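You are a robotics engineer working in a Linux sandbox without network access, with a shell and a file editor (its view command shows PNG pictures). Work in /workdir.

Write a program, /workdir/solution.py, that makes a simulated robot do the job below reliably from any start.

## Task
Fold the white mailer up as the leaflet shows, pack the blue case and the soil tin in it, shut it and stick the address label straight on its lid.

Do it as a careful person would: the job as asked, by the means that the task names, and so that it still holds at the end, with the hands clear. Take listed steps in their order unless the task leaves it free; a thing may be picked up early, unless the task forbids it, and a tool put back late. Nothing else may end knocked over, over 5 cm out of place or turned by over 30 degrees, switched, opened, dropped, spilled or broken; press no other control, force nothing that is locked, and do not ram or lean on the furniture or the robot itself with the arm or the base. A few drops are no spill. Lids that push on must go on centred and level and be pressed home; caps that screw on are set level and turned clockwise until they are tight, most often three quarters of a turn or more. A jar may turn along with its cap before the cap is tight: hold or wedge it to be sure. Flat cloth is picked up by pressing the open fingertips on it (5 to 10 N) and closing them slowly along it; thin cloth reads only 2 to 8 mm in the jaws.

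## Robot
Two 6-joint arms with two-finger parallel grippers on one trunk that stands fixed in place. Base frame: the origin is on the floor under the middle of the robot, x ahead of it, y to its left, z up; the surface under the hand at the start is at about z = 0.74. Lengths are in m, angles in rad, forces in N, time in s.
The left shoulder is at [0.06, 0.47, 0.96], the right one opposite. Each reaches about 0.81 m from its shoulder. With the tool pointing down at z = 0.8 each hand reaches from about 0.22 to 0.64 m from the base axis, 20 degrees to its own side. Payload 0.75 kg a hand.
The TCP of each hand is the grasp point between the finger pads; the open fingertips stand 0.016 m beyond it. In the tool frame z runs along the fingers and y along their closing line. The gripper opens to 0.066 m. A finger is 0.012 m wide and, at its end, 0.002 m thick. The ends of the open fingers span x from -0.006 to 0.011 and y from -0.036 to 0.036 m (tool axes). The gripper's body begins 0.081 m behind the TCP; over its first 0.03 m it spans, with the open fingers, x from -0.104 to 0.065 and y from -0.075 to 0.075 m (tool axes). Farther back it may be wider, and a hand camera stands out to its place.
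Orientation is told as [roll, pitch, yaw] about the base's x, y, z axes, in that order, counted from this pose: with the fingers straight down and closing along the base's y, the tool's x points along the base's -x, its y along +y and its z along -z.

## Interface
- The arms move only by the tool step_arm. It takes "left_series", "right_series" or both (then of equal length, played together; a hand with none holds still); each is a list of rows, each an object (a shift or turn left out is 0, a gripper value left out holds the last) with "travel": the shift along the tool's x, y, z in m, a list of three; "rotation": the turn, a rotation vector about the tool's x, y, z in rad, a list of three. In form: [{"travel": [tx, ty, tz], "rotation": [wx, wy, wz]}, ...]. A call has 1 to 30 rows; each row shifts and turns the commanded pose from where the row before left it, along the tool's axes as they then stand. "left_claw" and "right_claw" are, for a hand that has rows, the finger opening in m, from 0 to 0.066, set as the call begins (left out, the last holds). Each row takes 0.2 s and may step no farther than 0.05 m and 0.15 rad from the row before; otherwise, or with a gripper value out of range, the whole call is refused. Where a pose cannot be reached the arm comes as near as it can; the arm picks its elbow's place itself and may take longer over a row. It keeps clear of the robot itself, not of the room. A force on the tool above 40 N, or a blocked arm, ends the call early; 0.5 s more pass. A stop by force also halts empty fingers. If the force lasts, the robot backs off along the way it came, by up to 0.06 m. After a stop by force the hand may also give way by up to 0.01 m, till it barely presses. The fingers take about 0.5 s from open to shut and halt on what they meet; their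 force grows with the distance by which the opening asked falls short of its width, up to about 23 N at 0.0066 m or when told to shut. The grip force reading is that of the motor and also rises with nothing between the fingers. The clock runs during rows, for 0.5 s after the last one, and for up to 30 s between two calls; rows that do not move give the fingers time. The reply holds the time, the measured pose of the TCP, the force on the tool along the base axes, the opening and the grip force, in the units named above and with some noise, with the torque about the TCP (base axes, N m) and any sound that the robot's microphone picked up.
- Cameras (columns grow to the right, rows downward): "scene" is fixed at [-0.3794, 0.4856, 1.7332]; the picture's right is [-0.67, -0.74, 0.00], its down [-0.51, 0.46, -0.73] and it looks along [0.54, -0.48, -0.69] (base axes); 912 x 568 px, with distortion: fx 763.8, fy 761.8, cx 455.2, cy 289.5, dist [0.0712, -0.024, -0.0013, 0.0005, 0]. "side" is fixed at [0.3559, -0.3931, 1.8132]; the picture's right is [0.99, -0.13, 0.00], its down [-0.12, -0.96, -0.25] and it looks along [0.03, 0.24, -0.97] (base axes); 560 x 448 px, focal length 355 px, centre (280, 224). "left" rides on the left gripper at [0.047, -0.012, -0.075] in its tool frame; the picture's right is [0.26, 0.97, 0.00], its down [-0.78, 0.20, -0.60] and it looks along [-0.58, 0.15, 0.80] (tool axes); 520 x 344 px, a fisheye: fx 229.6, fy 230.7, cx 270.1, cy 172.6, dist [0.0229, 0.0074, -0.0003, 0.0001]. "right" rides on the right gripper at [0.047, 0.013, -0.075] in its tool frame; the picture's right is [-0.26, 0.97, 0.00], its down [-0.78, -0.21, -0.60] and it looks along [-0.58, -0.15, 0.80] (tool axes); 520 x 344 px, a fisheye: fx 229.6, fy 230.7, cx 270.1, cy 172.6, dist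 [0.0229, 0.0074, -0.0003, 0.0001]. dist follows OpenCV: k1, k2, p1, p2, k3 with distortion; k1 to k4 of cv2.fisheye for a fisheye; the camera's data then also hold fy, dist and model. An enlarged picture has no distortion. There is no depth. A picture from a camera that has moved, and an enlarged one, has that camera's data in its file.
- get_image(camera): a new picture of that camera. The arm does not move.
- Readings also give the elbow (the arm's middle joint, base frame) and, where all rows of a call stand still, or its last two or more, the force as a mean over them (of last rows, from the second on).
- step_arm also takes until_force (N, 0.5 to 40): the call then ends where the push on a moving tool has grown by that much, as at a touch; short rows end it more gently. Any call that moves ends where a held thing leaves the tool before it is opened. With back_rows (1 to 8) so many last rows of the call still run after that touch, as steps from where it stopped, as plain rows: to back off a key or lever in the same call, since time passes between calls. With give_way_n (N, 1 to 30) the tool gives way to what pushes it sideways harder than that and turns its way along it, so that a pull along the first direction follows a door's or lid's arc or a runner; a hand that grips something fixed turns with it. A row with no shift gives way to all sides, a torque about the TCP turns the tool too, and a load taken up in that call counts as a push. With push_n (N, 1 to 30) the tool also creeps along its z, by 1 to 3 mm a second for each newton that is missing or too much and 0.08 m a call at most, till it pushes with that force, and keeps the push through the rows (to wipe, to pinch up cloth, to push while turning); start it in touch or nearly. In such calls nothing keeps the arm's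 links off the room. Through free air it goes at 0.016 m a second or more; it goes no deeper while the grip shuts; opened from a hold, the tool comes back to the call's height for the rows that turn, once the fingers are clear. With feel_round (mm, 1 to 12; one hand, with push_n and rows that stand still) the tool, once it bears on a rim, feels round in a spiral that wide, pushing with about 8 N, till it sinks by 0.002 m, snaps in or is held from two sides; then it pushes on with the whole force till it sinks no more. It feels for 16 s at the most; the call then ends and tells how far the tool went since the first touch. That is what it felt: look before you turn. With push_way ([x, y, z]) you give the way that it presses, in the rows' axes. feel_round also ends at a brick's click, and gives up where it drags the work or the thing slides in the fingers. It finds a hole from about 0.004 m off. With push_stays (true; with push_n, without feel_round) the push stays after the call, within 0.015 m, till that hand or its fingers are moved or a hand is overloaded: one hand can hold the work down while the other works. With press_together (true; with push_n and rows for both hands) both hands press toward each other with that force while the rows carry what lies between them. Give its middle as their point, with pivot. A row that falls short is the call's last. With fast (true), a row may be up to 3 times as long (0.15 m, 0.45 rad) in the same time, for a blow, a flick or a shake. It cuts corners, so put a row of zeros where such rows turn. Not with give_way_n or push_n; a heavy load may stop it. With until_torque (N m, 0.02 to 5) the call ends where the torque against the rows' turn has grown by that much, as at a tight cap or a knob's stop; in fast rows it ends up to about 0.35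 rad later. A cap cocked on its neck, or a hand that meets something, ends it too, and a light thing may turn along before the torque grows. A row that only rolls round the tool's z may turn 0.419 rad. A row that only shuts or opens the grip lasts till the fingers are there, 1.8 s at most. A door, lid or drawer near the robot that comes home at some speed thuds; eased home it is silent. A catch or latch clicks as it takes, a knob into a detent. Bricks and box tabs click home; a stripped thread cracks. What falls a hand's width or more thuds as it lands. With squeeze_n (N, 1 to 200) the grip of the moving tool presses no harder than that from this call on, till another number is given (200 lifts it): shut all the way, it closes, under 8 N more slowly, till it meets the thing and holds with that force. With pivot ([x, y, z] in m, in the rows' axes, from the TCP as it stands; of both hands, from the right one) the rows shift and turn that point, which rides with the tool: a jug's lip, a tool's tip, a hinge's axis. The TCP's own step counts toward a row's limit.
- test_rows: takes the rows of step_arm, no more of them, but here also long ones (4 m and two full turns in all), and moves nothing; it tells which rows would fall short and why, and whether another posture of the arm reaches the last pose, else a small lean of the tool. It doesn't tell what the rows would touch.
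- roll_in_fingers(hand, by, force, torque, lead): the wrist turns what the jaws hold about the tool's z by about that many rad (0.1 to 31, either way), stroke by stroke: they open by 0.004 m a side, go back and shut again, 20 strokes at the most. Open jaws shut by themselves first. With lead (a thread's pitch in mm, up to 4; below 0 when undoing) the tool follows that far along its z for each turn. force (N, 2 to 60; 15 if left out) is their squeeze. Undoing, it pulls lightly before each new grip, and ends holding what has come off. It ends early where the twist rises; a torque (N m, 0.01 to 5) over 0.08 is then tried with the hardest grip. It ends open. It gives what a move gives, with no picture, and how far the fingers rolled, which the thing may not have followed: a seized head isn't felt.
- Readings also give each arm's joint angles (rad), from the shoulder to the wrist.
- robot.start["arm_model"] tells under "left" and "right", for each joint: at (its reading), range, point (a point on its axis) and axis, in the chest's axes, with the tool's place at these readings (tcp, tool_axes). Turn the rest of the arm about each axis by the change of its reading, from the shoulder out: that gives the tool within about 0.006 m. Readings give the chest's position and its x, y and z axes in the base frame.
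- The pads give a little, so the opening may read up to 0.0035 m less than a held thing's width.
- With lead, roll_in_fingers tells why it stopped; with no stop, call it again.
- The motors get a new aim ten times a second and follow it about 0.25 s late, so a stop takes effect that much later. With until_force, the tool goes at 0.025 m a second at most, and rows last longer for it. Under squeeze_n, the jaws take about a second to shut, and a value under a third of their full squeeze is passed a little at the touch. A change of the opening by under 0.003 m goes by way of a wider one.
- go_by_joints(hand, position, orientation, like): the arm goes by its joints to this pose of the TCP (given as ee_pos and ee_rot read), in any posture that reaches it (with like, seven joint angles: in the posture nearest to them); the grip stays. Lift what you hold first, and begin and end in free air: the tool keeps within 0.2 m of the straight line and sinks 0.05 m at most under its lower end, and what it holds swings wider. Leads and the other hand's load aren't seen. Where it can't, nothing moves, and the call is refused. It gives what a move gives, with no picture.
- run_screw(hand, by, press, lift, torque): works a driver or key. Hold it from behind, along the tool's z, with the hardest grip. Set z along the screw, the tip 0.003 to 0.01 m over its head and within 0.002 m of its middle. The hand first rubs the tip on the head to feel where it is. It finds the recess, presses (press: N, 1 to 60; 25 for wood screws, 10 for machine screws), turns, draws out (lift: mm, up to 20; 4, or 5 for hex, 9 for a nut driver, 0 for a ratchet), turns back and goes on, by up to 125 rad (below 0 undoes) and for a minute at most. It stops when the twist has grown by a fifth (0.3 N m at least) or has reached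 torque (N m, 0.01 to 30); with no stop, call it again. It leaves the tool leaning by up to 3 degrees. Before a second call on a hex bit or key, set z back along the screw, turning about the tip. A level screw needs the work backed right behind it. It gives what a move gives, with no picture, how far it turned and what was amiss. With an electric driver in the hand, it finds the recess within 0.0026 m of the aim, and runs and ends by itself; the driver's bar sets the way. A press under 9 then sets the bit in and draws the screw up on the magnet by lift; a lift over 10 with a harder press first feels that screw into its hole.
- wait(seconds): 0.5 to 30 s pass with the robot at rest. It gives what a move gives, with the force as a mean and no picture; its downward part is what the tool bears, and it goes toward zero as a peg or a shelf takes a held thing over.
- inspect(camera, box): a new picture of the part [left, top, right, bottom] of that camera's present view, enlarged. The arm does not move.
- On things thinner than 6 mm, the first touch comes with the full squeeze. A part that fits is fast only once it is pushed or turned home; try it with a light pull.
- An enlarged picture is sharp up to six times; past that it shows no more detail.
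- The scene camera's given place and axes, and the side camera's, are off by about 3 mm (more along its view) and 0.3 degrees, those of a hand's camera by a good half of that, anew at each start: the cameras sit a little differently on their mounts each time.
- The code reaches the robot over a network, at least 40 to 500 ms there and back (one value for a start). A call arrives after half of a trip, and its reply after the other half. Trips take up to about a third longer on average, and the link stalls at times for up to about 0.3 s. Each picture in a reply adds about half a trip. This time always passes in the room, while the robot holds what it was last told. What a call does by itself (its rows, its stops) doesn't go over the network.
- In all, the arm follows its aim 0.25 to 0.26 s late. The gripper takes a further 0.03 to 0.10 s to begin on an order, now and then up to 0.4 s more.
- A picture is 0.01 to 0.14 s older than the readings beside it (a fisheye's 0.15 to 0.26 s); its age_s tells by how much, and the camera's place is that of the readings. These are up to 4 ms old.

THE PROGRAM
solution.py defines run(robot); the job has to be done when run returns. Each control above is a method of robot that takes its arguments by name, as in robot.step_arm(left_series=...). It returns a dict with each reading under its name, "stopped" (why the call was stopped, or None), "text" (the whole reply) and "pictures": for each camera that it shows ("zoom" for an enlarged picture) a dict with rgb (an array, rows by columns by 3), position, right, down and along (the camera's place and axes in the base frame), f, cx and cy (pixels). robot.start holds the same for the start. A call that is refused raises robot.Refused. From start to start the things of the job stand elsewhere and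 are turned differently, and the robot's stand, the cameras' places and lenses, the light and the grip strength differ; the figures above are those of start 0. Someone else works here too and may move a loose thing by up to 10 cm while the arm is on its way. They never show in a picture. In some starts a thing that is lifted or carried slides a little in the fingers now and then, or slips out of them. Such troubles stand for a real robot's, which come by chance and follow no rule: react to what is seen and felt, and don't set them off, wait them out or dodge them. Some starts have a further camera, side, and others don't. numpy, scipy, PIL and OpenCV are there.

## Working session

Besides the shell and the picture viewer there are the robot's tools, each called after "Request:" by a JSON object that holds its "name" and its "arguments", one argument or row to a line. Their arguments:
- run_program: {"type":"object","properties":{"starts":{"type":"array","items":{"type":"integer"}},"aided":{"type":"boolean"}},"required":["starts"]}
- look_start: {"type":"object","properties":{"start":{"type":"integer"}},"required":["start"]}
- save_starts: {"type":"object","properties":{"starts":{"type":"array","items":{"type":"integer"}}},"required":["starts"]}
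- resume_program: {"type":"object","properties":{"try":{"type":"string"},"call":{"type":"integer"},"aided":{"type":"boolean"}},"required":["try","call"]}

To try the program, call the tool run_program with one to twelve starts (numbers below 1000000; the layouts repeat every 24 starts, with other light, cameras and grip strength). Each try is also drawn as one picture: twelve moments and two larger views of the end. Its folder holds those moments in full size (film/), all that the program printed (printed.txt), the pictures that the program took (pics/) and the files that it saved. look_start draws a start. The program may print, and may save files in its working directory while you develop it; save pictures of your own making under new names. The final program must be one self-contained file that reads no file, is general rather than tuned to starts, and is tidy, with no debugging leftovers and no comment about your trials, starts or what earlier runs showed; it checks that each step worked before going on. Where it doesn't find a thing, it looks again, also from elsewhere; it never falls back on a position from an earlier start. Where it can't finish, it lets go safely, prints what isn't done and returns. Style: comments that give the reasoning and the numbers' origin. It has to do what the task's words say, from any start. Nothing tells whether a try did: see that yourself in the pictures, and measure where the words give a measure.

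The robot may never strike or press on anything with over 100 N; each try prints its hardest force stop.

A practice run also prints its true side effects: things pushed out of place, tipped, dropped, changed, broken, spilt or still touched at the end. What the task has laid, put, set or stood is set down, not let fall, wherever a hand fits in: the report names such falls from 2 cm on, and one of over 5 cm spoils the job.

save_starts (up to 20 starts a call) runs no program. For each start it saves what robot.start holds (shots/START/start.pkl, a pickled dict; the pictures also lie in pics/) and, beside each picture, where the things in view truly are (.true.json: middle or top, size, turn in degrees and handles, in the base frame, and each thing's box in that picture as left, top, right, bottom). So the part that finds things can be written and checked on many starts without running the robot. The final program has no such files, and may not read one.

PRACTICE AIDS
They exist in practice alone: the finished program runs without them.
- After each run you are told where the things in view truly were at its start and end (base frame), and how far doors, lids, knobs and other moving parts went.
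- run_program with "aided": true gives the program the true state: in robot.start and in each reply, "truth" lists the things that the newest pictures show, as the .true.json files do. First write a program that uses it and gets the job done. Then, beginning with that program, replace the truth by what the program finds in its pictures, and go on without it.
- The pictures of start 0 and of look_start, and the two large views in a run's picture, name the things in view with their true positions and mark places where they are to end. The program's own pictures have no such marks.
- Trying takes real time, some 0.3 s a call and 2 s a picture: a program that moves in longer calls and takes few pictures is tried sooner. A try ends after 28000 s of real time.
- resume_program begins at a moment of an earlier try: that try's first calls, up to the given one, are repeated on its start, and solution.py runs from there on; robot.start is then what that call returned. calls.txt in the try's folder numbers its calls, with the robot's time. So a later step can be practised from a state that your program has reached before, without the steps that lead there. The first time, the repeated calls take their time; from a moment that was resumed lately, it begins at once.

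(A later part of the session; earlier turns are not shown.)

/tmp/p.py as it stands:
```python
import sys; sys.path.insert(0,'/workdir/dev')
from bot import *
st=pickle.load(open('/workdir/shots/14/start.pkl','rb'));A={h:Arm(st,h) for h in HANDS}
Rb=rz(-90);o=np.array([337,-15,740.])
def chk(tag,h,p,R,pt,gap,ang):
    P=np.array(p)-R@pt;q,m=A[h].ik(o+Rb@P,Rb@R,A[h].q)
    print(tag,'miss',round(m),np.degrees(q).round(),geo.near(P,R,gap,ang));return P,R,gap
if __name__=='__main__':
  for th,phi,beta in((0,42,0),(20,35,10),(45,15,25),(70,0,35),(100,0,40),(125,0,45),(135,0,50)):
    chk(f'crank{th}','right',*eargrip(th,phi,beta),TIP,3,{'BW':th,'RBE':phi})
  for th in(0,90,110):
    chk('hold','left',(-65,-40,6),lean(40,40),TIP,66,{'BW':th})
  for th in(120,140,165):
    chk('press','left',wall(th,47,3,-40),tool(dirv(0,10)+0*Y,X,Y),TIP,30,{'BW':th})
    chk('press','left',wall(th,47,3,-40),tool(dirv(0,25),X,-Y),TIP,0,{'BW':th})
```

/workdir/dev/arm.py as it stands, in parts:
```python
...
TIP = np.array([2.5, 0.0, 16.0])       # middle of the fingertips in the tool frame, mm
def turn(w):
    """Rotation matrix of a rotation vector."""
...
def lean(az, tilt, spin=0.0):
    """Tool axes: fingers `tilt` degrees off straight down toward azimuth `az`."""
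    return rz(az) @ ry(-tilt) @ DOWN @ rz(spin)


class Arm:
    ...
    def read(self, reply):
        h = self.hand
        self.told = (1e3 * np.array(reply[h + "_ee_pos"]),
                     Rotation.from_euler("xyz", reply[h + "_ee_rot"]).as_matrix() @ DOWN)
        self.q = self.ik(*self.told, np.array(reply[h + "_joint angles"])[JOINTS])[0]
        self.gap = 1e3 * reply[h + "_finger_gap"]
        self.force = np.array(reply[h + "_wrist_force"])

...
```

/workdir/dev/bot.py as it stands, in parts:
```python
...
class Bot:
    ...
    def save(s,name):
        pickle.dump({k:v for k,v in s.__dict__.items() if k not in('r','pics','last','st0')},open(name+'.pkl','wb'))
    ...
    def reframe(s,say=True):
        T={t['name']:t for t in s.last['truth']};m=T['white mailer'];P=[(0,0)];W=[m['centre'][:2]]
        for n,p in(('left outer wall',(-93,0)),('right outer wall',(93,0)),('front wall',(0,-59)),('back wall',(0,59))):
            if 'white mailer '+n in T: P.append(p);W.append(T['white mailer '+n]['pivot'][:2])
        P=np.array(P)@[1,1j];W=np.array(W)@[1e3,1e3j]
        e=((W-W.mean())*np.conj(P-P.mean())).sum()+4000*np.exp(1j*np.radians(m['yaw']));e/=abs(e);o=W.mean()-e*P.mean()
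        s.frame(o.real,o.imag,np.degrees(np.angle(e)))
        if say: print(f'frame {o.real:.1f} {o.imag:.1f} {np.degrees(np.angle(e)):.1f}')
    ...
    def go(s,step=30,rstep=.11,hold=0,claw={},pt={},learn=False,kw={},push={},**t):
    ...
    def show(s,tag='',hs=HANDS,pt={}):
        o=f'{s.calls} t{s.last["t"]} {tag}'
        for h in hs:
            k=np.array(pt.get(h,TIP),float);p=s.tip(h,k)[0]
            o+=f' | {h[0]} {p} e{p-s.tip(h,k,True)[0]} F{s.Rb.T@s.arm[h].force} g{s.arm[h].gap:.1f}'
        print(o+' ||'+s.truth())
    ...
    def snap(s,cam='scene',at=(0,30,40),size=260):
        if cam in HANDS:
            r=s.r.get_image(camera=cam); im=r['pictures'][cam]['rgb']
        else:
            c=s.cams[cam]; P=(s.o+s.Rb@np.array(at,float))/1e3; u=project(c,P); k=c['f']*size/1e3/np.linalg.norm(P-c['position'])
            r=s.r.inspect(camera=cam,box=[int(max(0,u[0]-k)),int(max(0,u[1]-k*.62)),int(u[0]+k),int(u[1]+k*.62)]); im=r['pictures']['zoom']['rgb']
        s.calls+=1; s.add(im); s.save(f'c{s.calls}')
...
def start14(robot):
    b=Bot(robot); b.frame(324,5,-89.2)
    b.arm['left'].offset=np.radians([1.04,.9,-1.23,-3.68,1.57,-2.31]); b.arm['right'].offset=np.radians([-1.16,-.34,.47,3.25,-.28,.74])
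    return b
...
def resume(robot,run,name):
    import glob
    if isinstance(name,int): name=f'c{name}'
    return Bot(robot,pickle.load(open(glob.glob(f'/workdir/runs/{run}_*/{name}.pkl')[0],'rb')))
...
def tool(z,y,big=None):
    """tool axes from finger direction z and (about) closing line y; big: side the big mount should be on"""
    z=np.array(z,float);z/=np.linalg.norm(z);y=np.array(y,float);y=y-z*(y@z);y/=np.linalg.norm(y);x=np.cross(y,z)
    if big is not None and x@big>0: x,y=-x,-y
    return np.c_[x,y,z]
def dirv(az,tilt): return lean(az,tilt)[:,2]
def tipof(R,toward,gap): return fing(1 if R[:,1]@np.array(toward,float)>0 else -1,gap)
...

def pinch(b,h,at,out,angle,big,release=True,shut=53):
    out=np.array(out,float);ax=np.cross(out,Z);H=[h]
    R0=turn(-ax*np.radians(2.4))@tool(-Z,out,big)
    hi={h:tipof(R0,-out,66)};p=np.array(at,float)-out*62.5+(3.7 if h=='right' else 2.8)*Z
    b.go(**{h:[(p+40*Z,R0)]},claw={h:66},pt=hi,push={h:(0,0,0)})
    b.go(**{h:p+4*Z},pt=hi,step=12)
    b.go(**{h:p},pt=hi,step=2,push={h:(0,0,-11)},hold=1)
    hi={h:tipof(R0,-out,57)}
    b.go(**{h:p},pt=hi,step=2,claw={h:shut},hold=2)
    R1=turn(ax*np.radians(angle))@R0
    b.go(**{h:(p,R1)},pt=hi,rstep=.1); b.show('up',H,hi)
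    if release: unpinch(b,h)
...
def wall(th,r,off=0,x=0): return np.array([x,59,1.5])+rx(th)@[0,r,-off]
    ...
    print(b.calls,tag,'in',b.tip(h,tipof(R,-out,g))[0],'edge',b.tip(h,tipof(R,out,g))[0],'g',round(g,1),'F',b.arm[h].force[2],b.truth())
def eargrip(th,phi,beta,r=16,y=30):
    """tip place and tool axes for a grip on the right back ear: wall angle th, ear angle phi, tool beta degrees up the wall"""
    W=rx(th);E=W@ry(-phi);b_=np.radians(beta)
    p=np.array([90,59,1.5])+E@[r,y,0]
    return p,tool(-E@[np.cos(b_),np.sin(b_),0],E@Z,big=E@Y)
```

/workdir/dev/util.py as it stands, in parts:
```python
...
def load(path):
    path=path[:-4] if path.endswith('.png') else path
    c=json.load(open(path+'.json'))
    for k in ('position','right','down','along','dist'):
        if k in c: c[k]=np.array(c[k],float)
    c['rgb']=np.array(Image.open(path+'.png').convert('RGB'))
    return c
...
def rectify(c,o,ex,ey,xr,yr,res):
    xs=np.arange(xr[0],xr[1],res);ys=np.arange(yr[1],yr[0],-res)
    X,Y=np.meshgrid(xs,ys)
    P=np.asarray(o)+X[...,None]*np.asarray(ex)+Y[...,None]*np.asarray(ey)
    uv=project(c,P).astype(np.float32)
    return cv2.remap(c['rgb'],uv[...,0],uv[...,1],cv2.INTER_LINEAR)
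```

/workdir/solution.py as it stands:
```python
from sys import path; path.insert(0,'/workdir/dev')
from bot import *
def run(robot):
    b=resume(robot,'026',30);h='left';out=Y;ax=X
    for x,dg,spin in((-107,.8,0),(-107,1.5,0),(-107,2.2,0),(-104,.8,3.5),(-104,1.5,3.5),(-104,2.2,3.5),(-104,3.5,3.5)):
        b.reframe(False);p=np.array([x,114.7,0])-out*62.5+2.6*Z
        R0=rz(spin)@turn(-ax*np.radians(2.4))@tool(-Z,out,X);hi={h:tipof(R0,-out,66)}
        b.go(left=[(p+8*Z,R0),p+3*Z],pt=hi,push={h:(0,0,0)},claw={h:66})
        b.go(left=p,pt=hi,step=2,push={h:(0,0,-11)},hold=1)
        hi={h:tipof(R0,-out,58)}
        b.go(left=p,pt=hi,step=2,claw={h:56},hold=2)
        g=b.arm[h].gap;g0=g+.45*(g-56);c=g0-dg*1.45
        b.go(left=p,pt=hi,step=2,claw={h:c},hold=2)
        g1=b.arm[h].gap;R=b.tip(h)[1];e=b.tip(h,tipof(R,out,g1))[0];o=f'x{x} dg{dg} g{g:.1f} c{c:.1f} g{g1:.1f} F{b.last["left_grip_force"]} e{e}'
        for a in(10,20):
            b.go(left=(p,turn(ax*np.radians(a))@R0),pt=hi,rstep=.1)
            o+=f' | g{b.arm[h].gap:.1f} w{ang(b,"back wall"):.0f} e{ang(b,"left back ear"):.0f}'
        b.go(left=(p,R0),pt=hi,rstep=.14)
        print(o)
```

```bash
cd /workdir; cat runs/023_start14/solution.py; cat runs/023_start14/printed.txt | head -40; ls pics runs/00[1-4]*/pics | head -40; python -c "
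import json;d=json.load(open('shots/14/pics/000_side.true.json'));
for t in (d if isinstance(d,list) else d['things']): print(t)" | cut -c1-420
```

```text
from sys import path; path.insert(0,'/workdir/dev')
from bot import *
X,Y,Z=np.eye(3)
def pinch(b,h,at,out,ang,big,leanalong=0,release=True,shut=54):
    """at: point on the edge; out: outward direction"""
    out=np.array(out,float);ax=np.cross(out,Z);H=[h]
    R0=turn(-ax*np.radians(2))@turn(out*np.radians(leanalong))@tool(-Z,out,big)
    hi={h:tipof(R0,-out,66)};p=np.array(at,float)-out*62.5+3.8*Z
    b.go(**{h:[(p+40*Z,R0)]},claw={h:66},pt=hi,push={h:(0,0,0)})
    b.go(**{h:p+4*Z},pt=hi,step=12);b.show('over',H,hi)
    b.go(**{h:p},pt=hi,step=2,push={h:(0,0,-8)},hold=1); b.show('down',H,hi)
    hi={h:tipof(R0,-out,56)};p=p+out
    b.go(**{h:p},pt=hi,step=1,claw={h:shut},hold=3); b.show('shut',H,hi)
    R1=turn(ax*np.radians(ang))@R0
    b.go(**{h:(p,R1)},pt=hi,rstep=.1); b.show('up',H,hi)
    if release: unpinch(b,h)
def unpinch(b,h):
    p,R=b.tip(h,TIP,True)
    b.go(**{h:[p+3*Z,p+3*Z,p+3*Z-40*R[:,2]+10*Z]},claw={h:66},push={h:(0,0,0)},step=15); b.show('off',[h])
def run(robot):
    b=start14(robot)
    R=tool(dirv(45,15),(1,-1,0),(1,1,0))
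    b.go(right=((200,0,150),tool(-Z,X,Y)),left=[((-20,0,60),R)],step=45)
    b.go(left=[(-20,0,10),(-20,0,4.5)],step=12,push={'left':(0,0,-6)})
    b.go(left=(-20,32,4.5),step=8,push={'left':(0,3,-6)}); b.show('dragged',['left'])
    b.go(left=[(-20,32,40),(-120,0,120)],push={'left':(0,0,0)}); b.reframe()
    pinch(b,'right',(55,-117.3,0),-Y,32,-X); b.reframe()
    b.go(right=((130,0,100),tool(-Z,X,Y)))
    pinch(b,'right',(216,0,0),X,32,Y); b.reframe()
    b.go(right=((220,40,130),lean(180,45)))
    pinch(b,'left',(-216,0,0),-X,32,Y); b.reframe()
    pinch(b,'left',(-107,114.5,0),Y,50,X,release=False)
    b.snap(size=200)
3 t5.3 dragged | l [-17.5  29.9   4.9] e[ 2.5 -2.1  0.4] F[-2.2 -5.6  9.5] g66.0 || box[ 9.4 26.9  1. ] yaw-89 tilt0
frame 351.7 -3.0 -89.1
6 t12.6 over | r [ 57.3 -54.    6.4] e[ 2.3  0.8 -1.4] F[0.1 0.5 1.3] g66.0 || box[-0.   0.3  1. ] yaw-89 tilt0
7 t13.9 down | r [ 56.4 -53.6   3.9] e[1.4 1.2 0.1] F[ 8.7 -5.7 19.4] g65.3 || box[-1.   0.3  1. ] yaw-89 tilt0
8 t16.1 shut | r [ 55.9 -56.8   3.8] e[ 0.9 -1.   0. ] F[ 5.8 -5.1 16.6] g58.2 || box[-1.   0.3  2. ] yaw-89 tilt0
9 t17.9 up | r [ 53.9 -56.6   4.4] e[-1.1 -0.8  0.6] F[ 3.1 -4.5 15.5] g56.2 || box[-2.   0.3  1. ] yaw-89 tilt0 FW=31.8
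10 t19.8 off | r [ 57.6 -58.7  61. ] e[ 2.6  2.2 -5. ] F[ 0.8 -0.4 -1.2] g66.0 || box[-0.9  4.3  2. ] yaw-88 tilt0 FW=9.5
frame 356.0 -2.0 -88.1
13 t25.9 over | r [154.2  -0.3   6.6] e[ 0.7 -0.3 -1.2] F[0.3 0.1 0.2] g66.0 || box[0. 0. 2.] yaw-88 tilt0 FW=9.5
14 t27.2 down | r [154.3  -1.1   4. ] e[ 0.8 -1.1  0.2] F[ 1.6 -2.1 18.6] g65.5 || box[0. 0. 2.] yaw-88 tilt0 FW=9.5
15 t29.4 shut | r [157.6  -0.5   3.7] e[ 3.1 -0.5 -0.1] F[ 7.8 -5.6 17.1] g57.2 || box[ 1. -0.  1.] yaw-88 tilt0 RIW=1.0
16 t31.4 up | r [155.7   0.7   4.3] e[1.2 0.7 0.5] F[ 6.4 -3.  15.1] g56.2 || box[0.1 2.  2. ] yaw-89 tilt0 RIW=27.6 RWT=6.1
17 t33.2 off | r [159.4   0.5  62.9] e[-0.2  0.5 -3. ] F[ 0.1 -0.1 -1.8] g66.0 || box[-2.9  3.1  2. ] yaw-89 tilt0 RIW=7.3 FW=9.5
frame 359.0 1.0 -88.8
20 t41.2 over | l [-152.4   -0.3    8.4] e[ 1.1 -0.3  0.6] F[0.2 0.2 1. ] g66.0 || box[0. 0. 2.] yaw-89 tilt0 RIW=7.3
21 t42.5 down | l [-153.9   -1.5    2.6] e[-0.4 -1.5 -1.2] F[-6.1 -6.3 14.4] g65.3 || box[0. 0. 2.] yaw-89 tilt0 RIW=7.3
22 t44.7 shut | l [-157.    -0.8    2.7] e[-2.5 -0.8 -1.1] F[-5.7 -3.6 11. ] g56.7 || box[0.1 1.  2. ] yaw-89 tilt0 RIW=7.3
23 t46.6 up | l [-154.7   -0.6    2.1] e[-0.2 -0.6 -1.7] F[-3.  -3.   9.6] g53.3 || box[1.1 3.  2. ] yaw-88 tilt0 RIW=7.3
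24 t48.4 off | l [-159.3    0.4   64.6] e[ 0.4  0.4 -1.4] F[ 0.3 -0.  -1.2] g66.0 || box[3.1 3.9 2. ] yaw-88 tilt0 RIW=7.3 FW=9.5
frame 363.0 -2.0 -88.1
26 t53.5 over | l [-105.6   52.6    8.1] e[1.4 0.6 0.3] F[0.3 1.  1.3] g66.0 || box[0. 0. 2.] yaw-88 tilt0 RIW=7.3
27 t54.8 down | l [-107.7   50.3    2.1] e[-0.7 -1.7 -1.7] F[-0.2 -1.2 15.1] g65.8 || box[0. 0. 2.] yaw-88 tilt0 RIW=7.3
28 t56.9 shut | l [-107.5   55.2    2.5] e[-0.5  2.2 -1.3] F[3.9 5.3 7.2] g55.9 || box[ 1. -0.  2.] yaw-88 tilt0 LBE=1.2 BW=1.0 RIW=7.3
29 t59.4 up | l [-106.7   51.2    2.2] e[ 0.3 -1.8 -1.6] F[3.2 3.  9.8] g52.5 || box[0. 0. 2.] yaw-87 tilt0 RIW=7.3
pics:

runs/003_start4/pics:
000_left.json
000_left.png
000_right.json
000_right.png
000_scene.json
000_scene.png
000_side.json
000_side.png
001_zoom.json
001_zoom.png
002_zoom.json
002_zoom.png
003_zoom.json
003_zoom.png
004_zoom.json
004_zoom.png
005_zoom.json
005_zoom.png
006_zoom.json
006_zoom.png
007_zoom.json
007_zoom.png

runs/004_start0/pics:
000_left.json
000_left.png
000_right.json
000_right.png
000_scene.json
000_scene.png
000_side.json
000_side.png
002_zoom.json
002_zoom.png
003_zoom.json
003_zoom.png
004_zoom.json
{'name': 'white mailer', 'centre': [0.324, 0.005, 0.741], 'size': [0.186, 0.118, 0.003], 'yaw': -89.0, 'tilt': 0, 'foot_top_z': [0.74, 0.743], 'box': [276, 199, 330, 272]}
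{'name': 'blue case', 'centre': [0.468, -0.297, 0.757], 'size': [0.1, 0.034, 0.018], 'yaw': 19.0, 'tilt': 0, 'foot_top_z': [0.748, 0.766], 'box': [304, 120, 339, 142]}
{'name': 'white mailer inside', 'top': [0.328, 0.005, 0.743], 'size': [0.142, 0.091], 'yaw': -89.0}
{'name': 'soil tin', 'centre': [0.494, -0.37, 0.757], 'size': [0.044, 0.044, 0.018], 'yaw': 19.0, 'tilt': 0, 'foot_top_z': [0.748, 0.766], 'box': [323, 102, 336, 117]}
{'name': 'address label', 'centre': [0.312, 0.359, 0.815], 'size': [0.07, 0.085, 0.0], 'yaw': -76.0, 'tilt': 0, 'foot_top_z': [0.814, 0.816], 'box': [186, 309, 228, 349]}
{'name': 'white mailer left outer wall', 'centre': [0.322, 0.127, 0.741], 'moves': 'turns', 'axis': [1.0, 0.01, 0.0], 'pivot': [0.322, 0.098, 0.741], 'now': -0.0, 'shut_open': [90.0, 0.0], 'box': [242, 246, 288, 288]}
{'name': 'white mailer left back ear', 'centre': [0.409, 0.122, 0.741], 'handles': [[0.405, 0.143, 0.741]], 'moves': 'turns', 'axis': [1.0, 0.01, 0.0], 'pivot': [0.411, 0.096, 0.741], 'now': 0.0, 'shut_open': [90.0, 0.0], 'box': [233, 233, 256, 257]}
{'name': 'white mailer back wall', 'centre': [0.412, 0.006, 0.741], 'moves': 'turns', 'axis': [0.01, -1.0, 0.0], 'pivot': [0.383, 0.006, 0.741], 'now': -0.0, 'shut_open': [90.0, 0.0], 'box': [241, 209, 263, 244]}
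{'name': 'white mailer left wall top', 'centre': [0.322, 0.16, 0.741], 'moves': 'turns', 'axis': [1.0, 0.01, 0.0], 'pivot': [0.322, 0.156, 0.741], 'now': 0.0, 'shut_open': [90.0, 0.0], 'box': [242, 261, 274, 287]}
{'name': 'white mailer left front ear', 'centre': [0.235, 0.12, 0.741], 'handles': [[0.239, 0.14, 0.741]], 'moves': 'turns', 'axis': [1.0, 0.01, 0.0], 'pivot': [0.234, 0.093, 0.741], 'now': -0.0, 'shut_open': [90.0, 0.0], 'box': [278, 272, 304, 295]}
{'name': 'white mailer front wall', 'centre': [0.236, 0.003, 0.741], 'moves': 'turns', 'axis': [-0.01, 1.0, 0.0], 'pivot': [0.265, 0.004, 0.741], 'now': 0.0, 'shut_open': [90.0, 0.0], 'box': [289, 224, 345, 284]}
{'name': 'white mailer left inner wall', 'centre': [0.321, 0.191, 0.741], 'handles': [[0.321, 0.212, 0.741]], 'moves': 'turns', 'axis': [1.0, 0.01, 0.0], 'pivot': [0.321, 0.163, 0.741], 'now': 0.0, 'shut_open': [90.0, 0.0], 'box': [229, 263, 253, 292]}
{'name': 'white mailer left lid wing', 'centre': [0.498, 0.111, 0.741], 'handles': [[0.51, 0.13, 0.741]], 'moves': 'turns', 'axis': [1.0, 0.01, 0.0], 'pivot': [0.495, 0.089, 0.741], 'now': 0.0, 'shut_open': [90.0, 0.0], 'box': [208, 207, 242, 233]}
{'name': 'white mailer lid', 'centre': [0.498, 0.007, 0.741], 'moves': 'turns', 'axis': [0.01, -1.0, 0.0], 'pivot': [0.441, 0.006, 0.741], 'now': -0.0, 'shut_open': [90.0, 0.0], 'box': [213, 174, 263, 230]}
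{'name': 'white mailer right outer wall', 'centre': [0.325, -0.118, 0.741], 'moves': 'turns', 'axis': [-1.0, -0.01, 0.0], 'pivot': [0.325, -0.089, 0.741], 'now': -0.0, 'shut_open': [90.0, 0.0], 'box': [298, 184, 343, 223]}
{'name': 'white mailer right back ear', 'centre': [0.412, -0.11, 0.741], 'handles': [[0.408, -0.131, 0.741]], 'moves': 'turns', 'axis': [-1.0, -0.01, 0.0], 'pivot': [0.414, -0.084, 0.741], 'now': 0.0, 'shut_open': [90.0, 0.0], 'box': [289, 178, 307, 197]}
```

```bash
cd /workdir; cp /tmp/p.py dev/p.py; cat > /tmp/q.py <<'E'
import sys; sys.path.insert(0,'/workdir/dev')
from p import *
for th,phi,beta in((0,42,0),(20,36,12),(45,24,28),(70,10,40),(90,10,45),(105,15,45),(120,20,45),(130,25,45)):
    chk(f'crank{th}','right',*eargrip(th,phi,beta,16,36),TIP,3,{'BW':th,'RBE':phi})
for l in (lean(40,28),lean(60,35),lean(60,35,90),lean(60,35,-90),lean(75,35)):
  for th in(90,120):
    chk('hold','left',(-45,-25,4),l,TIP,20,{'BW':th})
E
python /tmp/q.py
```

```text
crank0 miss 0 [ 27.  43. 102.  80.  42. -40.] fp-RBE 0@-0, fm-RBE -0@-0
crank20 miss 0 [ 26.  42. 104.  86.  45. -62.] fp-RBE 0@-0, fm-RBE -0@0
crank45 miss 0 [ 25.  42. 103.  82.  50. -83.] fp-RBE -0@-0, fm-RBE -0@-0
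crank70 miss 0 [  27.   38.  105.   76.   47. -104.] fp-RBE -0@0, fm-RBE -0@-0
crank90 miss 0 [  33.   31.  116.   93.   31. -131.] fp-RBE 0@0, fm-RBE -0@-0, fm-RLW 1@64
crank105 miss 25 [  40.   30.  127.  144.   30. -174.] fp-RBE -0@-0, fm-RBE 0@0, fm-RLW 3@64
crank120 miss 36 [  47.   35.  133. -174.   49.  148.] fp-RBE -0@0, fm-RBE -0@-0, fm-RLW 6@56
crank130 miss 0 [  53.   42.  134. -170.   66.  141.] rail-table -5, rail-RFE -1, rail-ROW 5, cam-table -4, cam-RIW -1, fp-RBE -0@0, fm-RBE 0@-0
hold miss 0 [ 63.  35. 106. -28.  13.  38.] fp-floor -1@0, fm-floor -1@-0
hold miss 0 [ 63.  35. 106. -28.  13.  38.] rail-LLW -1, plate-L 0, plate-LLW 0, mount-L -1, mount-TF -1, mount-LLW 2, motor-L 3, motor-LLW 4, fp-floor -1@0, fm-floor -1@-0
hold miss 0 [ 69.  37. 107. -70.  22. 102.] fp-floor -1@0, fm-floor -1@0
hold miss 0 [ 69.  37. 107. -70.  22. 102.] mount-L -1, mount-TF -1, fp-floor -1@0, fm-floor -1@0
hold miss 0 [ 69.  37. 106. -71.  23.  13.] fm-table -3, fm-floor -1@8, fm-FW 5@20
hold miss 0 [ 69.  37. 106. -71.  23.  13.] rail-L -1, fm-table -3, fm-floor -1@8, fm-FW 5@20
hold miss 68 [ 69.  37. 107. -72.  22. 174.] fp-table -3, fp-floor -1@8, fp-FW 6@20
hold miss 68 [ 69.  37. 107. -72.  22. 174.] rail-L -1, fp-table -3, fp-floor -1@8, fp-FW 6@20
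hold miss 0 [ 72.  40. 100. -59.  34. 106.] fp-floor -1@0, fm-floor -1@0
hold miss 0 [ 72.  40. 100. -59.  34. 106.] mount-L -1, mount-TF -1, fp-floor -1@0, fm-floor -1@0
```

```bash
cd /workdir; cat > /tmp/q.py <<'E'
import sys; sys.path.insert(0,'/workdir/dev')
from p import *
for th,phi,beta in((90,0,45),(105,0,45),(105,-10,45),(120,0,48),(120,-10,45),(120,-20,45),(130,-20,45),(140,-25,45)):
    chk(f'crank{th} {phi}','right',*eargrip(th,phi,beta,22,36),TIP,3,{'BW':th,'RBE':phi})
for th,dx,dy in((100,.5,-.45),(100,.3,-.5),(110,.4,-.35),(120,.4,-.2),(140,.3,0),(165,.3,0)):
    d=[dx,dy,-np.sqrt(1-dx*dx-dy*dy)]
    for big in (Y,):
        chk(f'push{th}','left',wall(th,47,4,-50),tool(d,X,big),TIP,0,{'BW':th})
E
python /tmp/q.py
```

```text
crank90 0 miss 0 [  30.   33.  112.   79.   39. -127.] fp-RBE -0@0, fm-RBE 0@0
crank105 0 miss 0 [  34.   30.  121.  108.   31. -162.] fp-RBE -0@0, fm-RBE 0@0
crank105 -10 miss 0 [  32.   32.  115.   86.   34. -150.] fp-RBE -0@-0, fm-RBE 0@-0
crank120 0 miss 0 [ 40.  29. 129. -32. -30. -26.] fp-RBE -0@0, fm-RBE -0@0
crank120 -10 miss 60 [  36.   30.  125.  122.   29. -174.] fp-RBE -0@-0, fm-RBE -0@0
crank120 -20 miss 0 [  35.   29.  119.   95.   28. -174.] fp-RBE 0@-0, fm-RBE -0@-0
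crank130 -20 miss 114 [  38.   29.  125.  125.   26. -174.] fp-RBE 0@-0, fm-RBE -0@0
crank140 -25 miss 0 [ 41.  29. 128. -35. -26. -54.] fp-RBE -0@0, fm-RBE 0@0
push100 miss 0 [37. 54. 65. 45. 72. 27.] cam-LLW -0, fp-BW -1@8, fp-L -0@12, fp-LLW 3@32, fm-BW -1@-0, fm-L 1@8
push100 miss 0 [40. 61. 47. 34. 86. 38.] cam-LLW 6, fp-BW -1@4, fp-L 0@8, fm-BW -1@0, fm-L 1@8
push110 miss 0 [41. 50. 68. 35. 67. 30.] cam-LLW 4, fp-BW -1@4, fp-L 0@8, fm-BW -1@0, fm-L 1@8
push120 miss 0 [44. 43. 79. 32. 54. 28.] cam-LLW 4, fp-BW -1@4, fp-L 0@8, fm-BW -1@0, fm-L 1@8
push140 miss 0 [51. 39. 86. 17. 42. 39.] fp-BW -1@0, fp-L 2@8, fm-BW -1@0, fm-L 2@4
push165 miss 0 [52. 40. 89. 17. 39. 39.] fp-BW 0@0, fp-L 4@0, fm-BW 1@0, fm-L 4@0
```

```bash
cd /workdir; sed -i 's/def eargrip(th,phi,beta,r=16,y=30):/def eargrip(th,phi,beta,r=16,y=30,sg=-1):/; s/E@Z,big=E@Y)/E@Z,big=sg*E@Y)/' dev/bot.py; cat > /tmp/q.py <<'E'
import sys; sys.path.insert(0,'/workdir/dev')
from p import *
for th,phi,beta in((0,42,0),(20,36,12),(45,24,28),(70,10,40),(90,0,45),(105,0,45),(120,0,48),(120,-10,45),(120,-20,45),(130,-20,45),(140,-25,45)):
    chk(f'crank{th} {phi}','right',*eargrip(th,phi,beta,22,36),TIP,3,{'BW':th,'RBE':phi})
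for th,dx,dy in((100,.4,-.52),(110,.4,-.42),(120,.4,-.3),(140,.3,-.1),(165,.3,0)):
    d=[dx,dy,-np.sqrt(1-dx*dx-dy*dy)]
    for big in (Y,):
        chk(f'push{th}','left',wall(th,44,5,-30),tool(d,X,big),TIP,0,{'BW':th})
E
python /tmp/q.py
```

```text
crank0 42 miss 0 [ 27.  41. 104.  81.  42. 140.] fp-RBE -0@-0, fm-RBE 0@-0
crank20 36 miss 0 [ 26.  41. 107.  87.  45. 117.] fp-RBE -0@0, fm-RBE 0@0
crank45 24 miss 0 [ 25.  41. 106.  82.  51.  95.] fp-RBE -0@-0, fm-RBE -0@0
crank70 10 miss 0 [ 26.  38. 106.  76.  48.  74.] cam-RLW 5, fp-RBE -0@-0, fm-RBE 0@0
crank90 0 miss 0 [ 29.  34. 112.  80.  39.  52.] cam-RLW -1, fp-RBE 0@0, fm-RBE -0@0
crank105 0 miss 0 [ 33.  31. 122. 108.  31.  16.] cam-RLW -1, fp-RBE 0@0, fm-RBE -0@0
crank120 0 miss 0 [ 40.  30. 129. 147.  31. -26.] cam-RLW -1, fp-RBE -0@-0, fm-RBE -0@-0
crank120 -10 miss 0 [ 35.  30. 125. 121.  30. -12.] cam-RLW 3, fp-RBE -0@0, fm-RBE -0@0
crank120 -20 miss 0 [ 34.  30. 119.  95.  28.   5.] cam-RLW 1, fp-RBE -0@0, fm-RBE 0@-0
crank130 -20 miss 0 [ 37.  29. 125. 124.  26. -27.] cam-RLW 1, fp-RBE -0@0, fm-RBE 0@0
crank140 -25 miss 0 [ 40.  29. 128. 143.  26. -53.] cam-RLW 3, fp-RBE 0@0, fm-RBE -0@-0
push100 miss 0 [39. 63. 45. 40. 84. 38.] fp-BW -1@0, fp-L 2@12, fm-BW -1@-0, fm-L 4@8
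push110 miss 0 [41. 56. 57. 37. 74. 34.] fp-BW -1@0, fp-L 3@12, fm-BW -1@0, fm-L 4@8
push120 miss 0 [44. 50. 68. 34. 63. 32.] fp-BW -1@-0, fp-L 3@12, fm-BW -0@-0, fm-L 4@8
push140 miss 0 [50. 45. 76. 20. 51. 39.] fp-BW -0@0, fp-L 5@8, fm-BW 0@0, fm-L 6@4
push165 miss 0 [53. 43. 83. 16. 41. 42.] fp-BW 1@0, fm-BW 2@0
```

```bash
cd /workdir; sed -i 's/y=30,sg=-1/y=30,sg=1/' dev/bot.py; cat > solution.py <<'E'
from sys import path; path.insert(0,'/workdir/dev')
from bot import *
def run(robot):
    b=start14(robot)
    R=tool(dirv(45,15),(1,-1,0),(1,1,0))
    b.go(right=((200,0,150),tool(-Z,X,Y)),left=[((-20,0,60),R)],step=45)
    b.go(left=[(-20,0,10),(-20,0,4.5)],step=12,push={'left':(0,0,-6)})
    b.go(left=(0,14,4.5),step=8,push={'left':(2,1,-6)}); b.show('dragged',['left'])
    b.go(left=[(0,14,40),(-120,0,120)],push={'left':(0,0,0)}); b.reframe()
    pinch(b,'right',(55,-117.3,0),-Y,36,-X); b.reframe()
    b.go(right=((130,0,100),tool(-Z,X,Y)))
    pinch(b,'right',(216,0,0),X,36,Y); b.reframe()
    pinch(b,'right',(146.3,86,0),X,42,Y); b.reframe()
    b.go(right=((200,60,130),lean(180,45)))
    pinch(b,'left',(-216,0,0),-X,36,Y); b.reframe()
    b.go(left=[((-100,-25,90),lean(60,25)),(-45,-25,12)])
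    b.go(left=(-45,-25,3),step=4,push={'left':(0,0,-10)},hold=1);b.reframe()
    h='right';R=eargrip(0,42,0)[1];lo={h:tipof(R,-Z,24)}
    b.go(right=[((165,92,40),R),(158,92,6)],pt=lo,claw={h:24})
    b.go(right=(155,92,1.5),pt=lo,step=3,hold=1);b.show('low',[h],lo)
    b.go(right=(138,92,1.5),pt=lo,step=5,hold=1);b.show('under',[h],lo)
    b.snap(size=200)
E
```

```text
(no output)
```

Request:
{"name": "run_program", "arguments": {
  "starts": [14],
  "aided": true
}}

```text
start 14: the program ran to its end; ended at 13 s after 6 calls; force stops 0; side effects: none; picture: runs/029_start14/film.png
truly, at the start (base frame, m): white mailer middle [0.324, 0.005, 0.741], turned -89.0 degrees; blue case middle [0.468, -0.297, 0.757], turned 19.0 degrees; white mailer inside top [0.328, 0.005, 0.743], turned -89.0 degrees; soil tin middle [0.494, -0.37, 0.757], turned 19.0 degrees; address label middle [0.312, 0.359, 0.815], turned -76.0 degrees; white mailer left outer wall middle [0.322, 0.127, 0.741], turned to -0.0 degrees (shut 90.0, open 0.0); white mailer left back ear middle [0.409, 0.122, 0.741], turned to 0.0 degrees (shut 90.0, open 0.0); white mailer back wall middle [0.412, 0.006, 0.741], turned to -0.0 degrees (shut 90.0, open 0.0); white mailer left wall top middle [0.322, 0.16, 0.741], turned to 0.0 degrees (shut 90.0, open 0.0); white mailer left front ear middle [0.235, 0.12, 0.741], turned to -0.0 degrees (shut 90.0, open 0.0); white mailer front wall middle [0.236, 0.003, 0.741], turned to 0.0 degrees (shut 90.0, open 0.0); white mailer left inner wall middle [0.321, 0.191, 0.741], turned to 0.0 degrees (shut 90.0, open 0.0); white mailer left lid wing middle [0.498, 0.111, 0.741], turned to 0.0 degrees (shut 90.0, open 0.0); white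 mailer lid middle [0.498, 0.007, 0.741], turned to -0.0 degrees (shut 90.0, open 0.0); white mailer right outer wall middle [0.325, -0.118, 0.741], turned to -0.0 degrees (shut 90.0, open 0.0); white mailer right back ear middle [0.412, -0.11, 0.741], turned to 0.0 degrees (shut 90.0, open 0.0)
truly, at the end (base frame, m): white mailer middle [0.337, -0.018, 0.741], turned -88.0 degrees; blue case middle [0.468, -0.297, 0.757], turned 19.0 degrees; white mailer inside top [0.341, -0.018, 0.743], turned -88.0 degrees; soil tin middle [0.494, -0.37, 0.757], turned 19.0 degrees; address label middle [0.312, 0.359, 0.815], turned -76.0 degrees; white mailer front wall middle [0.25, -0.022, 0.742], turned to 0.1 degrees (shut 90.0, open 0.0); white mailer right front ear middle [0.255, -0.138, 0.742], turned to 0.0 degrees (shut 90.0, open 0.0); white mailer right outer wall middle [0.342, -0.141, 0.742], turned to 0.0 degrees (shut 90.0, open 0.0); white mailer left wall top middle [0.332, 0.136, 0.742], turned to -0.0 degrees (shut 90.0, open 0.0); white mailer left outer wall middle [0.333, 0.104, 0.742], turned to 0.0 degrees (shut 90.0, open 0.0); white mailer right wall top middle [0.343, -0.173, 0.742], turned to -0.0 degrees (shut 90.0, open 0.0); white mailer left inner wall middle [0.33, 0.168, 0.742], turned to -0.0 degrees (shut 90.0, open 0.0); white mailer left front ear middle [0.246, 0.094, 0.742], turned to 0.0 degrees (shut 90.0, open 0.0); white mailer right inner wall middle [0.344, -0.205, 0.742], turned to -0.0 degrees (shut 90.0, open 0.0); white mailer left back ear middle [0.42, 0.101, 0.742], turned to 0.1 degrees (shut 90.0, open 0.0); white mailer back wall middle [0.426, -0.015, 0.741], turned to -0.0 degrees (shut 90.0, open 0.0)
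truly, parts that move: white mailer left outer wall turns from 90 (shut) to 0 (open) degrees: -0 at the start, -0 to -0 on the way, 0 at the end; white mailer left back ear turns from 90 (shut) to 0 (open) degrees: 0 at the start, 0 to 0.1 on the way, 0.1 at the end; white mailer back wall turns from 90 (shut) to 0 (open) degrees: -0 at the start, -0 to -0 on the way, -0 at the end; white mailer left wall top turns from 90 (shut) to 0 (open) degrees: 0 at the start, 0 to 0 on the way, -0 at the end; white mailer left front ear turns from 90 (shut) to 0 (open) degrees: -0 at the start, -0 to -0 on the way, 0 at the end; white mailer front wall turns from 90 (shut) to 0 (open) degrees: 0 at the start, 0 to 0.1 on the way, 0.1 at the end; white mailer left inner wall turns from 90 (shut) to 0 (open) degrees: 0 at the start, 0 to 0 on the way, -0 at the end; white mailer left lid wing turns from 90 (shut) to 0 (open) degrees: 0 at the start, 0 to 0 on the way, 0 at the end
3 t5.3 dragged | l [ 1.3 12.2  5. ] e[ 1.3 -1.8  0.5] F[-3.8 -3.2  5.5] g65.8 || box[23.2 12.7  1. ] yaw-88 tilt0
frame 337.2 -18.4 -87.8
   >> right hand out of reach, approached as far as the arm can: row 4 (row 4: the arm would meet the robot's body; short by 0.008 m and 0.0 rad)
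6 t12.5 short | l [-145.5  -10.8  118.5] e[-1.6 -1.3 -1.5] F[ 2.5  0.8 -0.9] g66.0 | r [ 57.  -88.   12.3] e[2.  0.8 6. ] F[-0.7  0.1  1.7] g66.0 || box[-0.5 -0.2  1. ] yaw-88 tilt0
```

```bash
cd /workdir; sed -i 's/b.go(left=(0,14,4.5),step=8,push={.left.:(2,1,-6)})/b.go(left=(0,30,4.5),step=8,push={"left":(1,2,-6)})/; s/(0,14,40)/(0,30,40)/' solution.py; grep -n "0,30" solution.py
```

```text
8:    b.go(left=(0,30,4.5),step=8,push={"left":(1,2,-6)}); b.show('dragged',['left'])
9:    b.go(left=[(0,30,40),(-120,0,120)],push={'left':(0,0,0)}); b.reframe()
```

Request:
{"name": "run_program", "arguments": {
  "starts": [14],
  "aided": true
}}

```text
start 14: the program ran to its end; ended at 41 s after 23 calls; force stops 0; side effects: post box back is still touched; post box right back ear is still touched; picture: runs/030_start14/film.png
truly, at the start (base frame, m): white mailer middle [0.324, 0.005, 0.741], turned -89.0 degrees; blue case middle [0.468, -0.297, 0.757], turned 19.0 degrees; white mailer inside top [0.328, 0.005, 0.743], turned -89.0 degrees; soil tin middle [0.494, -0.37, 0.757], turned 19.0 degrees; address label middle [0.312, 0.359, 0.815], turned -76.0 degrees; white mailer left outer wall middle [0.322, 0.127, 0.741], turned to -0.0 degrees (shut 90.0, open 0.0); white mailer left back ear middle [0.409, 0.122, 0.741], turned to 0.0 degrees (shut 90.0, open 0.0); white mailer back wall middle [0.412, 0.006, 0.741], turned to -0.0 degrees (shut 90.0, open 0.0); white mailer left wall top middle [0.322, 0.16, 0.741], turned to 0.0 degrees (shut 90.0, open 0.0); white mailer left front ear middle [0.235, 0.12, 0.741], turned to -0.0 degrees (shut 90.0, open 0.0); white mailer front wall middle [0.236, 0.003, 0.741], turned to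 0.0 degrees (shut 90.0, open 0.0); white mailer left inner wall middle [0.321, 0.191, 0.741], turned to 0.0 degrees (shut 90.0, open 0.0); white mailer left lid wing middle [0.498, 0.111, 0.741], turned to 0.0 degrees (shut 90.0, open 0.0); white mailer lid middle [0.498, 0.007, 0.741], turned to -0.0 degrees (shut 90.0, open 0.0); white mailer right outer wall middle [0.325, -0.118, 0.741], turned to -0.0 degrees (shut 90.0, open 0.0); white mailer right back ear middle [0.412, -0.11, 0.741], turned to 0.0 degrees (shut 90.0, open 0.0)
truly, at the end (base frame, m): white mailer middle [0.355, -0.017, 0.742], turned -88.0 degrees; blue case middle [0.468, -0.297, 0.757], turned 19.0 degrees; white mailer inside top [0.359, -0.017, 0.743], turned -88.0 degrees; soil tin middle [0.494, -0.37, 0.757], turned 19.0 degrees; address label middle [0.312, 0.359, 0.815], turned -76.0 degrees; white mailer right back ear middle [0.445, -0.13, 0.742], turned to 1.0 degrees (shut 90.0, open 0.0); white mailer right outer wall middle [0.358, -0.139, 0.742], turned to 0.1 degrees (shut 90.0, open 0.0); white mailer right lid wing middle [0.533, -0.115, 0.742], turned to 0.2 degrees (shut 90.0, open 0.0); white mailer right wall top middle [0.359, -0.172, 0.742], turned to 0.0 degrees (shut 90.0, open 0.0); white mailer right inner wall middle [0.36, -0.203, 0.747], turned to 10.3 degrees (shut 90.0, open 0.0); white mailer back wall middle [0.443, -0.014, 0.741], turned to -0.0 degrees (shut 90.0, open 0.0); white mailer left wall top middle [0.35, 0.138, 0.742], turned to -0.0 degrees (shut 90.0, open 0.0); white mailer left outer wall middle [0.351, 0.105, 0.742], turned to -0.0 degrees (shut 90.0, open 0.0); white mailer left front ear middle [0.265, 0.096, 0.748], turned to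 -0.0 degrees (shut 90.0, open 0.0); white mailer left inner wall middle [0.349, 0.17, 0.742], turned to -0.0 degrees (shut 90.0, open 0.0); white mailer lid middle [0.529, -0.011, 0.742], turned to 0.1 degrees (shut 90.0, open 0.0)
truly, parts that move: white mailer left outer wall turns from 90 (shut) to 0 (open) degrees: -0 at the start, -0 to 0.3 on the way, -0 at the end; white mailer left back ear turns from 90 (shut) to 0 (open) degrees: 0 at the start, 0 to 0.1 on the way, 0.1 at the end; white mailer back wall turns from 90 (shut) to 0 (open) degrees: -0 at the start, -0 to -0 on the way, -0 at the end; white mailer left wall top turns from 90 (shut) to 0 (open) degrees: 0 at the start, 0 to 0 on the way, -0 at the end; white mailer left front ear turns from 90 (shut) to 0 (open) degrees: -0 at the start, -0 to -0 on the way, -0 at the end; white mailer front wall turns from 90 (shut) to 0 (open) degrees: 0 at the start, 0 to 35.9 on the way, 12.5 at the end; white mailer left inner wall turns from 90 (shut) to 0 (open) degrees: 0 at the start, 0 to 0 on the way, -0 at the end; white mailer left lid wing turns from 90 (shut) to 0 (open) degrees: 0 at the start, 0 to 0 on the way, 0 at the end
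3 t5.5 dragged | l [ 1.2 28.1  4.9] e[ 1.2 -1.9  0.4] F[-4.8 -5.  10.4] g66.0 || box[24.4 25.7  1. ] yaw-88 tilt0
frame 351.0 -19.0 -88.1
9 t18.1 up | r [ 55.3 -57.6   3.8] e[ 0.3 -2.8  0.1] F[ 5.1 -8.3 21.7] g55.4 || box[-1. -1.  1.] yaw-88 tilt0 FW=35.9
frame 352.0 -18.0 -88.1
17 t31.9 up | r [155.7   0.7   3.8] e[2.2 0.7 0.1] F[ 6.  -2.2 20.8] g55.4 || box[0. 1. 2.] yaw-88 tilt0 RIW=33.1 RWT=4.7
frame 354.0 -15.8 -88.1
MISS right 54 [99.1 88.5 33.6]
```

```bash
cd /workdir; python - <<'E'
s=open('dev/bot.py').read()
s=s.replace("def pinch(b,h,at,out,angle,big,release=True,shut=53):","def pinch(b,h,at,out,angle,big,release=True,shut=53,twist=0):")
s=s.replace("    R1=turn(ax*np.radians(angle))@R0\n","    R1=turn(ax*np.radians(angle))@turn(out*np.radians(twist))@R0\n")
open('dev/bot.py','w').write(s)
E
cat > /tmp/q.py <<'E'
import sys; sys.path.insert(0,'/workdir/dev')
import p
from p import *
p.o[:]=[354,-16,740]
for y in(78,86):
 for a,tw in((30,0),(36,0),(36,12),(42,12),(42,20)):
    out=X;ax=np.cross(out,Z);R0=turn(-ax*np.radians(2.4))@tool(-Z,out,Y);R1=turn(ax*np.radians(a))@turn(out*np.radians(tw))@R0
    chk(f'{y} {a} {tw}','right',(84,y,3),R1,tipof(R0,-out,57),57,{'RBE':a})
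E
python /tmp/q.py
```

```text
78 30 0 miss 0 [ 50.  64.  44. -17.  94.  52.] fp-BW -0@0, fp-RBE 4@-0, fm-RBE 0@-0
78 36 0 miss 18 [ 51.  69.  31. -21. 105.  51.] fp-BW -1@-0, fp-RBE 4@0, fm-RBE 1@0
78 36 12 miss 0 [ 54.  61.  52. -29.  89.  57.] fp-BW -1@-0, fp-RBE 3@-0, fm-RBE -0@-0
78 42 12 miss 0 [ 56.  67.  41. -32.  98.  54.] fp-BW -1@-0, fp-RBE 3@0, fm-RBE -0@0
78 42 20 miss 0 [ 58.  62.  53. -37.  89.  59.] fp-floor 4@16, fp-BW -1@0, fp-RBE 2@0, fm-RBE -1@-0
86 30 0 miss 0 [ 49.  65.  40. -18.  95.  51.] fp-BW -0@0, fp-RBE 4@-0, fm-RBE 0@-0
86 36 0 miss 43 [ 51.  69.  26. -22. 107.  49.] fp-BW -1@-0, fp-RBE 4@0, fm-RBE 1@0
86 36 12 miss 0 [ 54.  63.  49. -29.  90.  55.] fp-BW -1@-0, fp-RBE 3@-0, fm-RBE -0@-0
86 42 12 miss 0 [ 55.  69.  38. -32.  99.  52.] fp-BW -1@-0, fp-RBE 3@0, fm-RBE -0@0
86 42 20 miss 0 [ 57.  63.  51. -38.  89.  57.] fp-BW -1@0, fp-RBE 2@0, fm-RBE -1@-0
```

```bash
cd /workdir; cat > solution.py <<'E'
from sys import path; path.insert(0,'/workdir/dev')
from bot import *
def run(robot):
    b=resume(robot,'030',19); b.reframe()
    pinch(b,'right',(146.3,82,0),X,38,Y,twist=14); b.reframe()
    b.go(right=((200,60,130),lean(180,45)))
    pinch(b,'left',(-216,0,0),-X,36,Y); b.reframe()
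    b.go(left=[((-100,-25,90),lean(60,25)),(-45,-25,12)])
    b.go(left=(-45,-25,3),step=4,push={'left':(0,0,-10)},hold=1);b.reframe()
    h='right';R=eargrip(0,42,0)[1];lo={h:tipof(R,-Z,24)}
    b.go(right=[((165,92,40),R),(158,92,6)],pt=lo,claw={h:24})
    b.go(right=(155,92,1.5),pt=lo,step=3,hold=1);b.show('low',[h],lo)
    b.go(right=(138,92,1.5),pt=lo,step=5,hold=1);b.show('under',[h],lo)
    b.snap(size=200)
E
```

```text
(no output)
```

Request:
{"name": "resume_program", "arguments": {
  "try": "030_start14",
  "call": 19,
  "aided": true
}}

```text
start 14: the program ran to its end; ended at 73 s after 21 calls; force stops 0; side effects: post box is still touched; post tubes is still touched; picture: runs/031_start14/film.png
truly, at the start (base frame, m): white mailer middle [0.324, 0.005, 0.741], turned -89.0 degrees; blue case middle [0.468, -0.297, 0.757], turned 19.0 degrees; white mailer inside top [0.328, 0.005, 0.743], turned -89.0 degrees; soil tin middle [0.494, -0.37, 0.757], turned 19.0 degrees; address label middle [0.312, 0.359, 0.815], turned -76.0 degrees; white mailer left outer wall middle [0.322, 0.127, 0.741], turned to -0.0 degrees (shut 90.0, open 0.0); white mailer left back ear middle [0.409, 0.122, 0.741], turned to 0.0 degrees (shut 90.0, open 0.0); white mailer back wall middle [0.412, 0.006, 0.741], turned to -0.0 degrees (shut 90.0, open 0.0); white mailer left wall top middle [0.322, 0.16, 0.741], turned to 0.0 degrees (shut 90.0, open 0.0); white mailer left front ear middle [0.235, 0.12, 0.741], turned to -0.0 degrees (shut 90.0, open 0.0); white mailer front wall middle [0.236, 0.003, 0.741], turned to 0.0 degrees (shut 90.0, open 0.0); white mailer left inner wall middle [0.321, 0.191, 0.741], turned to 0.0 degrees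 (shut 90.0, open 0.0); white mailer left lid wing middle [0.498, 0.111, 0.741], turned to 0.0 degrees (shut 90.0, open 0.0); white mailer lid middle [0.498, 0.007, 0.741], turned to -0.0 degrees (shut 90.0, open 0.0); white mailer right outer wall middle [0.325, -0.118, 0.741], turned to -0.0 degrees (shut 90.0, open 0.0); white mailer right back ear middle [0.412, -0.11, 0.741], turned to 0.0 degrees (shut 90.0, open 0.0)
truly, at the end (base frame, m): white mailer middle [0.358, -0.02, 0.741], turned -88.0 degrees; blue case middle [0.468, -0.286, 0.766], turned 19.0 degrees; white mailer inside top [0.362, -0.02, 0.743], turned -88.0 degrees; soil tin middle [0.494, -0.37, 0.757], turned 19.0 degrees; address label middle [0.312, 0.359, 0.815], turned -76.0 degrees; white mailer right back ear middle [0.45, -0.131, 0.749], turned to 16.6 degrees (shut 90.0, open 0.0); white mailer front wall middle [0.271, -0.024, 0.748], turned to 12.5 degrees (shut 90.0, open 0.0); white mailer left outer wall middle [0.353, 0.102, 0.742], turned to 0.5 degrees (shut 90.0, open 0.0); white mailer right lid wing middle [0.538, -0.116, 0.742], turned to 0.2 degrees (shut 90.0, open 0.0); white mailer left front ear middle [0.267, 0.092, 0.747], turned to -0.0 degrees (shut 90.0, open 0.0); white mailer right outer wall middle [0.363, -0.142, 0.742], turned to 0.1 degrees (shut 90.0, open 0.0); white mailer right wall top middle [0.365, -0.175, 0.742], turned to 0.0 degrees (shut 90.0, open 0.0); white mailer right inner wall middle [0.366, -0.206, 0.747], turned to 10.3 degrees (shut 90.0, open 0.0); white mailer left wall top middle [0.351, 0.135, 0.742], turned to 0.0 degrees (shut 90.0, open 0.0); white mailer back wall middle [0.446, -0.016, 0.742], turned to -0.0 degrees (shut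 90.0, open 0.0); white mailer left back ear middle [0.44, 0.1, 0.742], turned to 0.1 degrees (shut 90.0, open 0.0)
truly, parts that move: white mailer left outer wall turns from 90 (shut) to 0 (open) degrees: -0 at the start, -0.2 to 0.5 on the way, 0.5 at the end; white mailer left back ear turns from 90 (shut) to 0 (open) degrees: 0 at the start, 0 to 0.1 on the way, 0.1 at the end; white mailer back wall turns from 90 (shut) to 0 (open) degrees: -0 at the start, -0 to 0.1 on the way, -0 at the end; white mailer left wall top turns from 90 (shut) to 0 (open) degrees: 0 at the start, -0.1 to 4.3 on the way, 0 at the end; white mailer left front ear turns from 90 (shut) to 0 (open) degrees: -0 at the start, -0 to -0 on the way, -0 at the end; white mailer front wall turns from 90 (shut) to 0 (open) degrees: 0 at the start, 0 to 35.9 on the way, 12.5 at the end; white mailer left inner wall turns from 90 (shut) to 0 (open) degrees: 0 at the start, 0 to 33.4 on the way, 10.5 at the end; white mailer left lid wing turns from 90 (shut) to 0 (open) degrees: 0 at the start, 0 to 0.1 on the way, 0.1 at the end
frame 354.0 -15.8 -88.1
24 t42.9 up | r [85.  83.7  4.1] e[1.2 1.7 0.4] F[ 6.5 -2.8 20.9] g55.1 || box[ 1.2 -0.   2. ] yaw-88 tilt0 RBE=40.3 RIW=10.3
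frame 355.0 -15.1 -87.7
32 t58.4 up | l [-156.7   -1.1    2.6] e[-3.2 -1.1 -0.2] F[-8.2 -5.1 17.1] g55.1 || box[-0.1  1.   2. ] yaw-87 tilt0 LIW=33.4 LWT=4.3 RIW=10.3 RBE=14.5
frame 357.0 -18.2 -87.6
frame 358.0 -19.2 -87.6
38 t71.0 low | r [154.4  99.9  13.9] e[-0.7  7.9 12.4] F[ 5.6 -9.  17.9] g24.2 || box[ 0.8 -0.   1. ] yaw-88 tilt0 RBE=14.5 FW=12.5 RIW=10.3
39 t72.6 under | r [133.8  94.1   3.5] e[-4.2  2.1  2. ] F[ 0.4 -2.8  3. ] g24.2 || box[ 0.8 -0.   1. ] yaw-88 tilt0 RBE=16.6 FW=12.5 RIW=10.3
```

```bash
cd /workdir; cat > /tmp/m.py <<'E'
import sys; sys.path.insert(0,'/workdir/dev')
from util import *
import glob
ims=[]
for s in range(24):
    c=load(f'shots/{s}/pics/000_side.png')
    im=rectify(c,[0,0,.74],[0,-1,0],[1,0,0],(-.65,.65),(.1,.9),.0042)
    cv2.putText(im,str(s),(3,14),0,.5,(255,255,0))
    for y in(-.4,-.2,0,.2,.4):
        for x in(.2,.4,.6,.8): cv2.circle(im,(int((.65+y)/.0042),int((.9-x)/.0042)),1,(255,0,0),-1)
    ims.append(im)
Image.fromarray(np.vstack([np.hstack(ims[i:i+4]) for i in range(0,24,4)])).save('/tmp/m.png')
E
python /tmp/m.py
```

```text
(no output)
```

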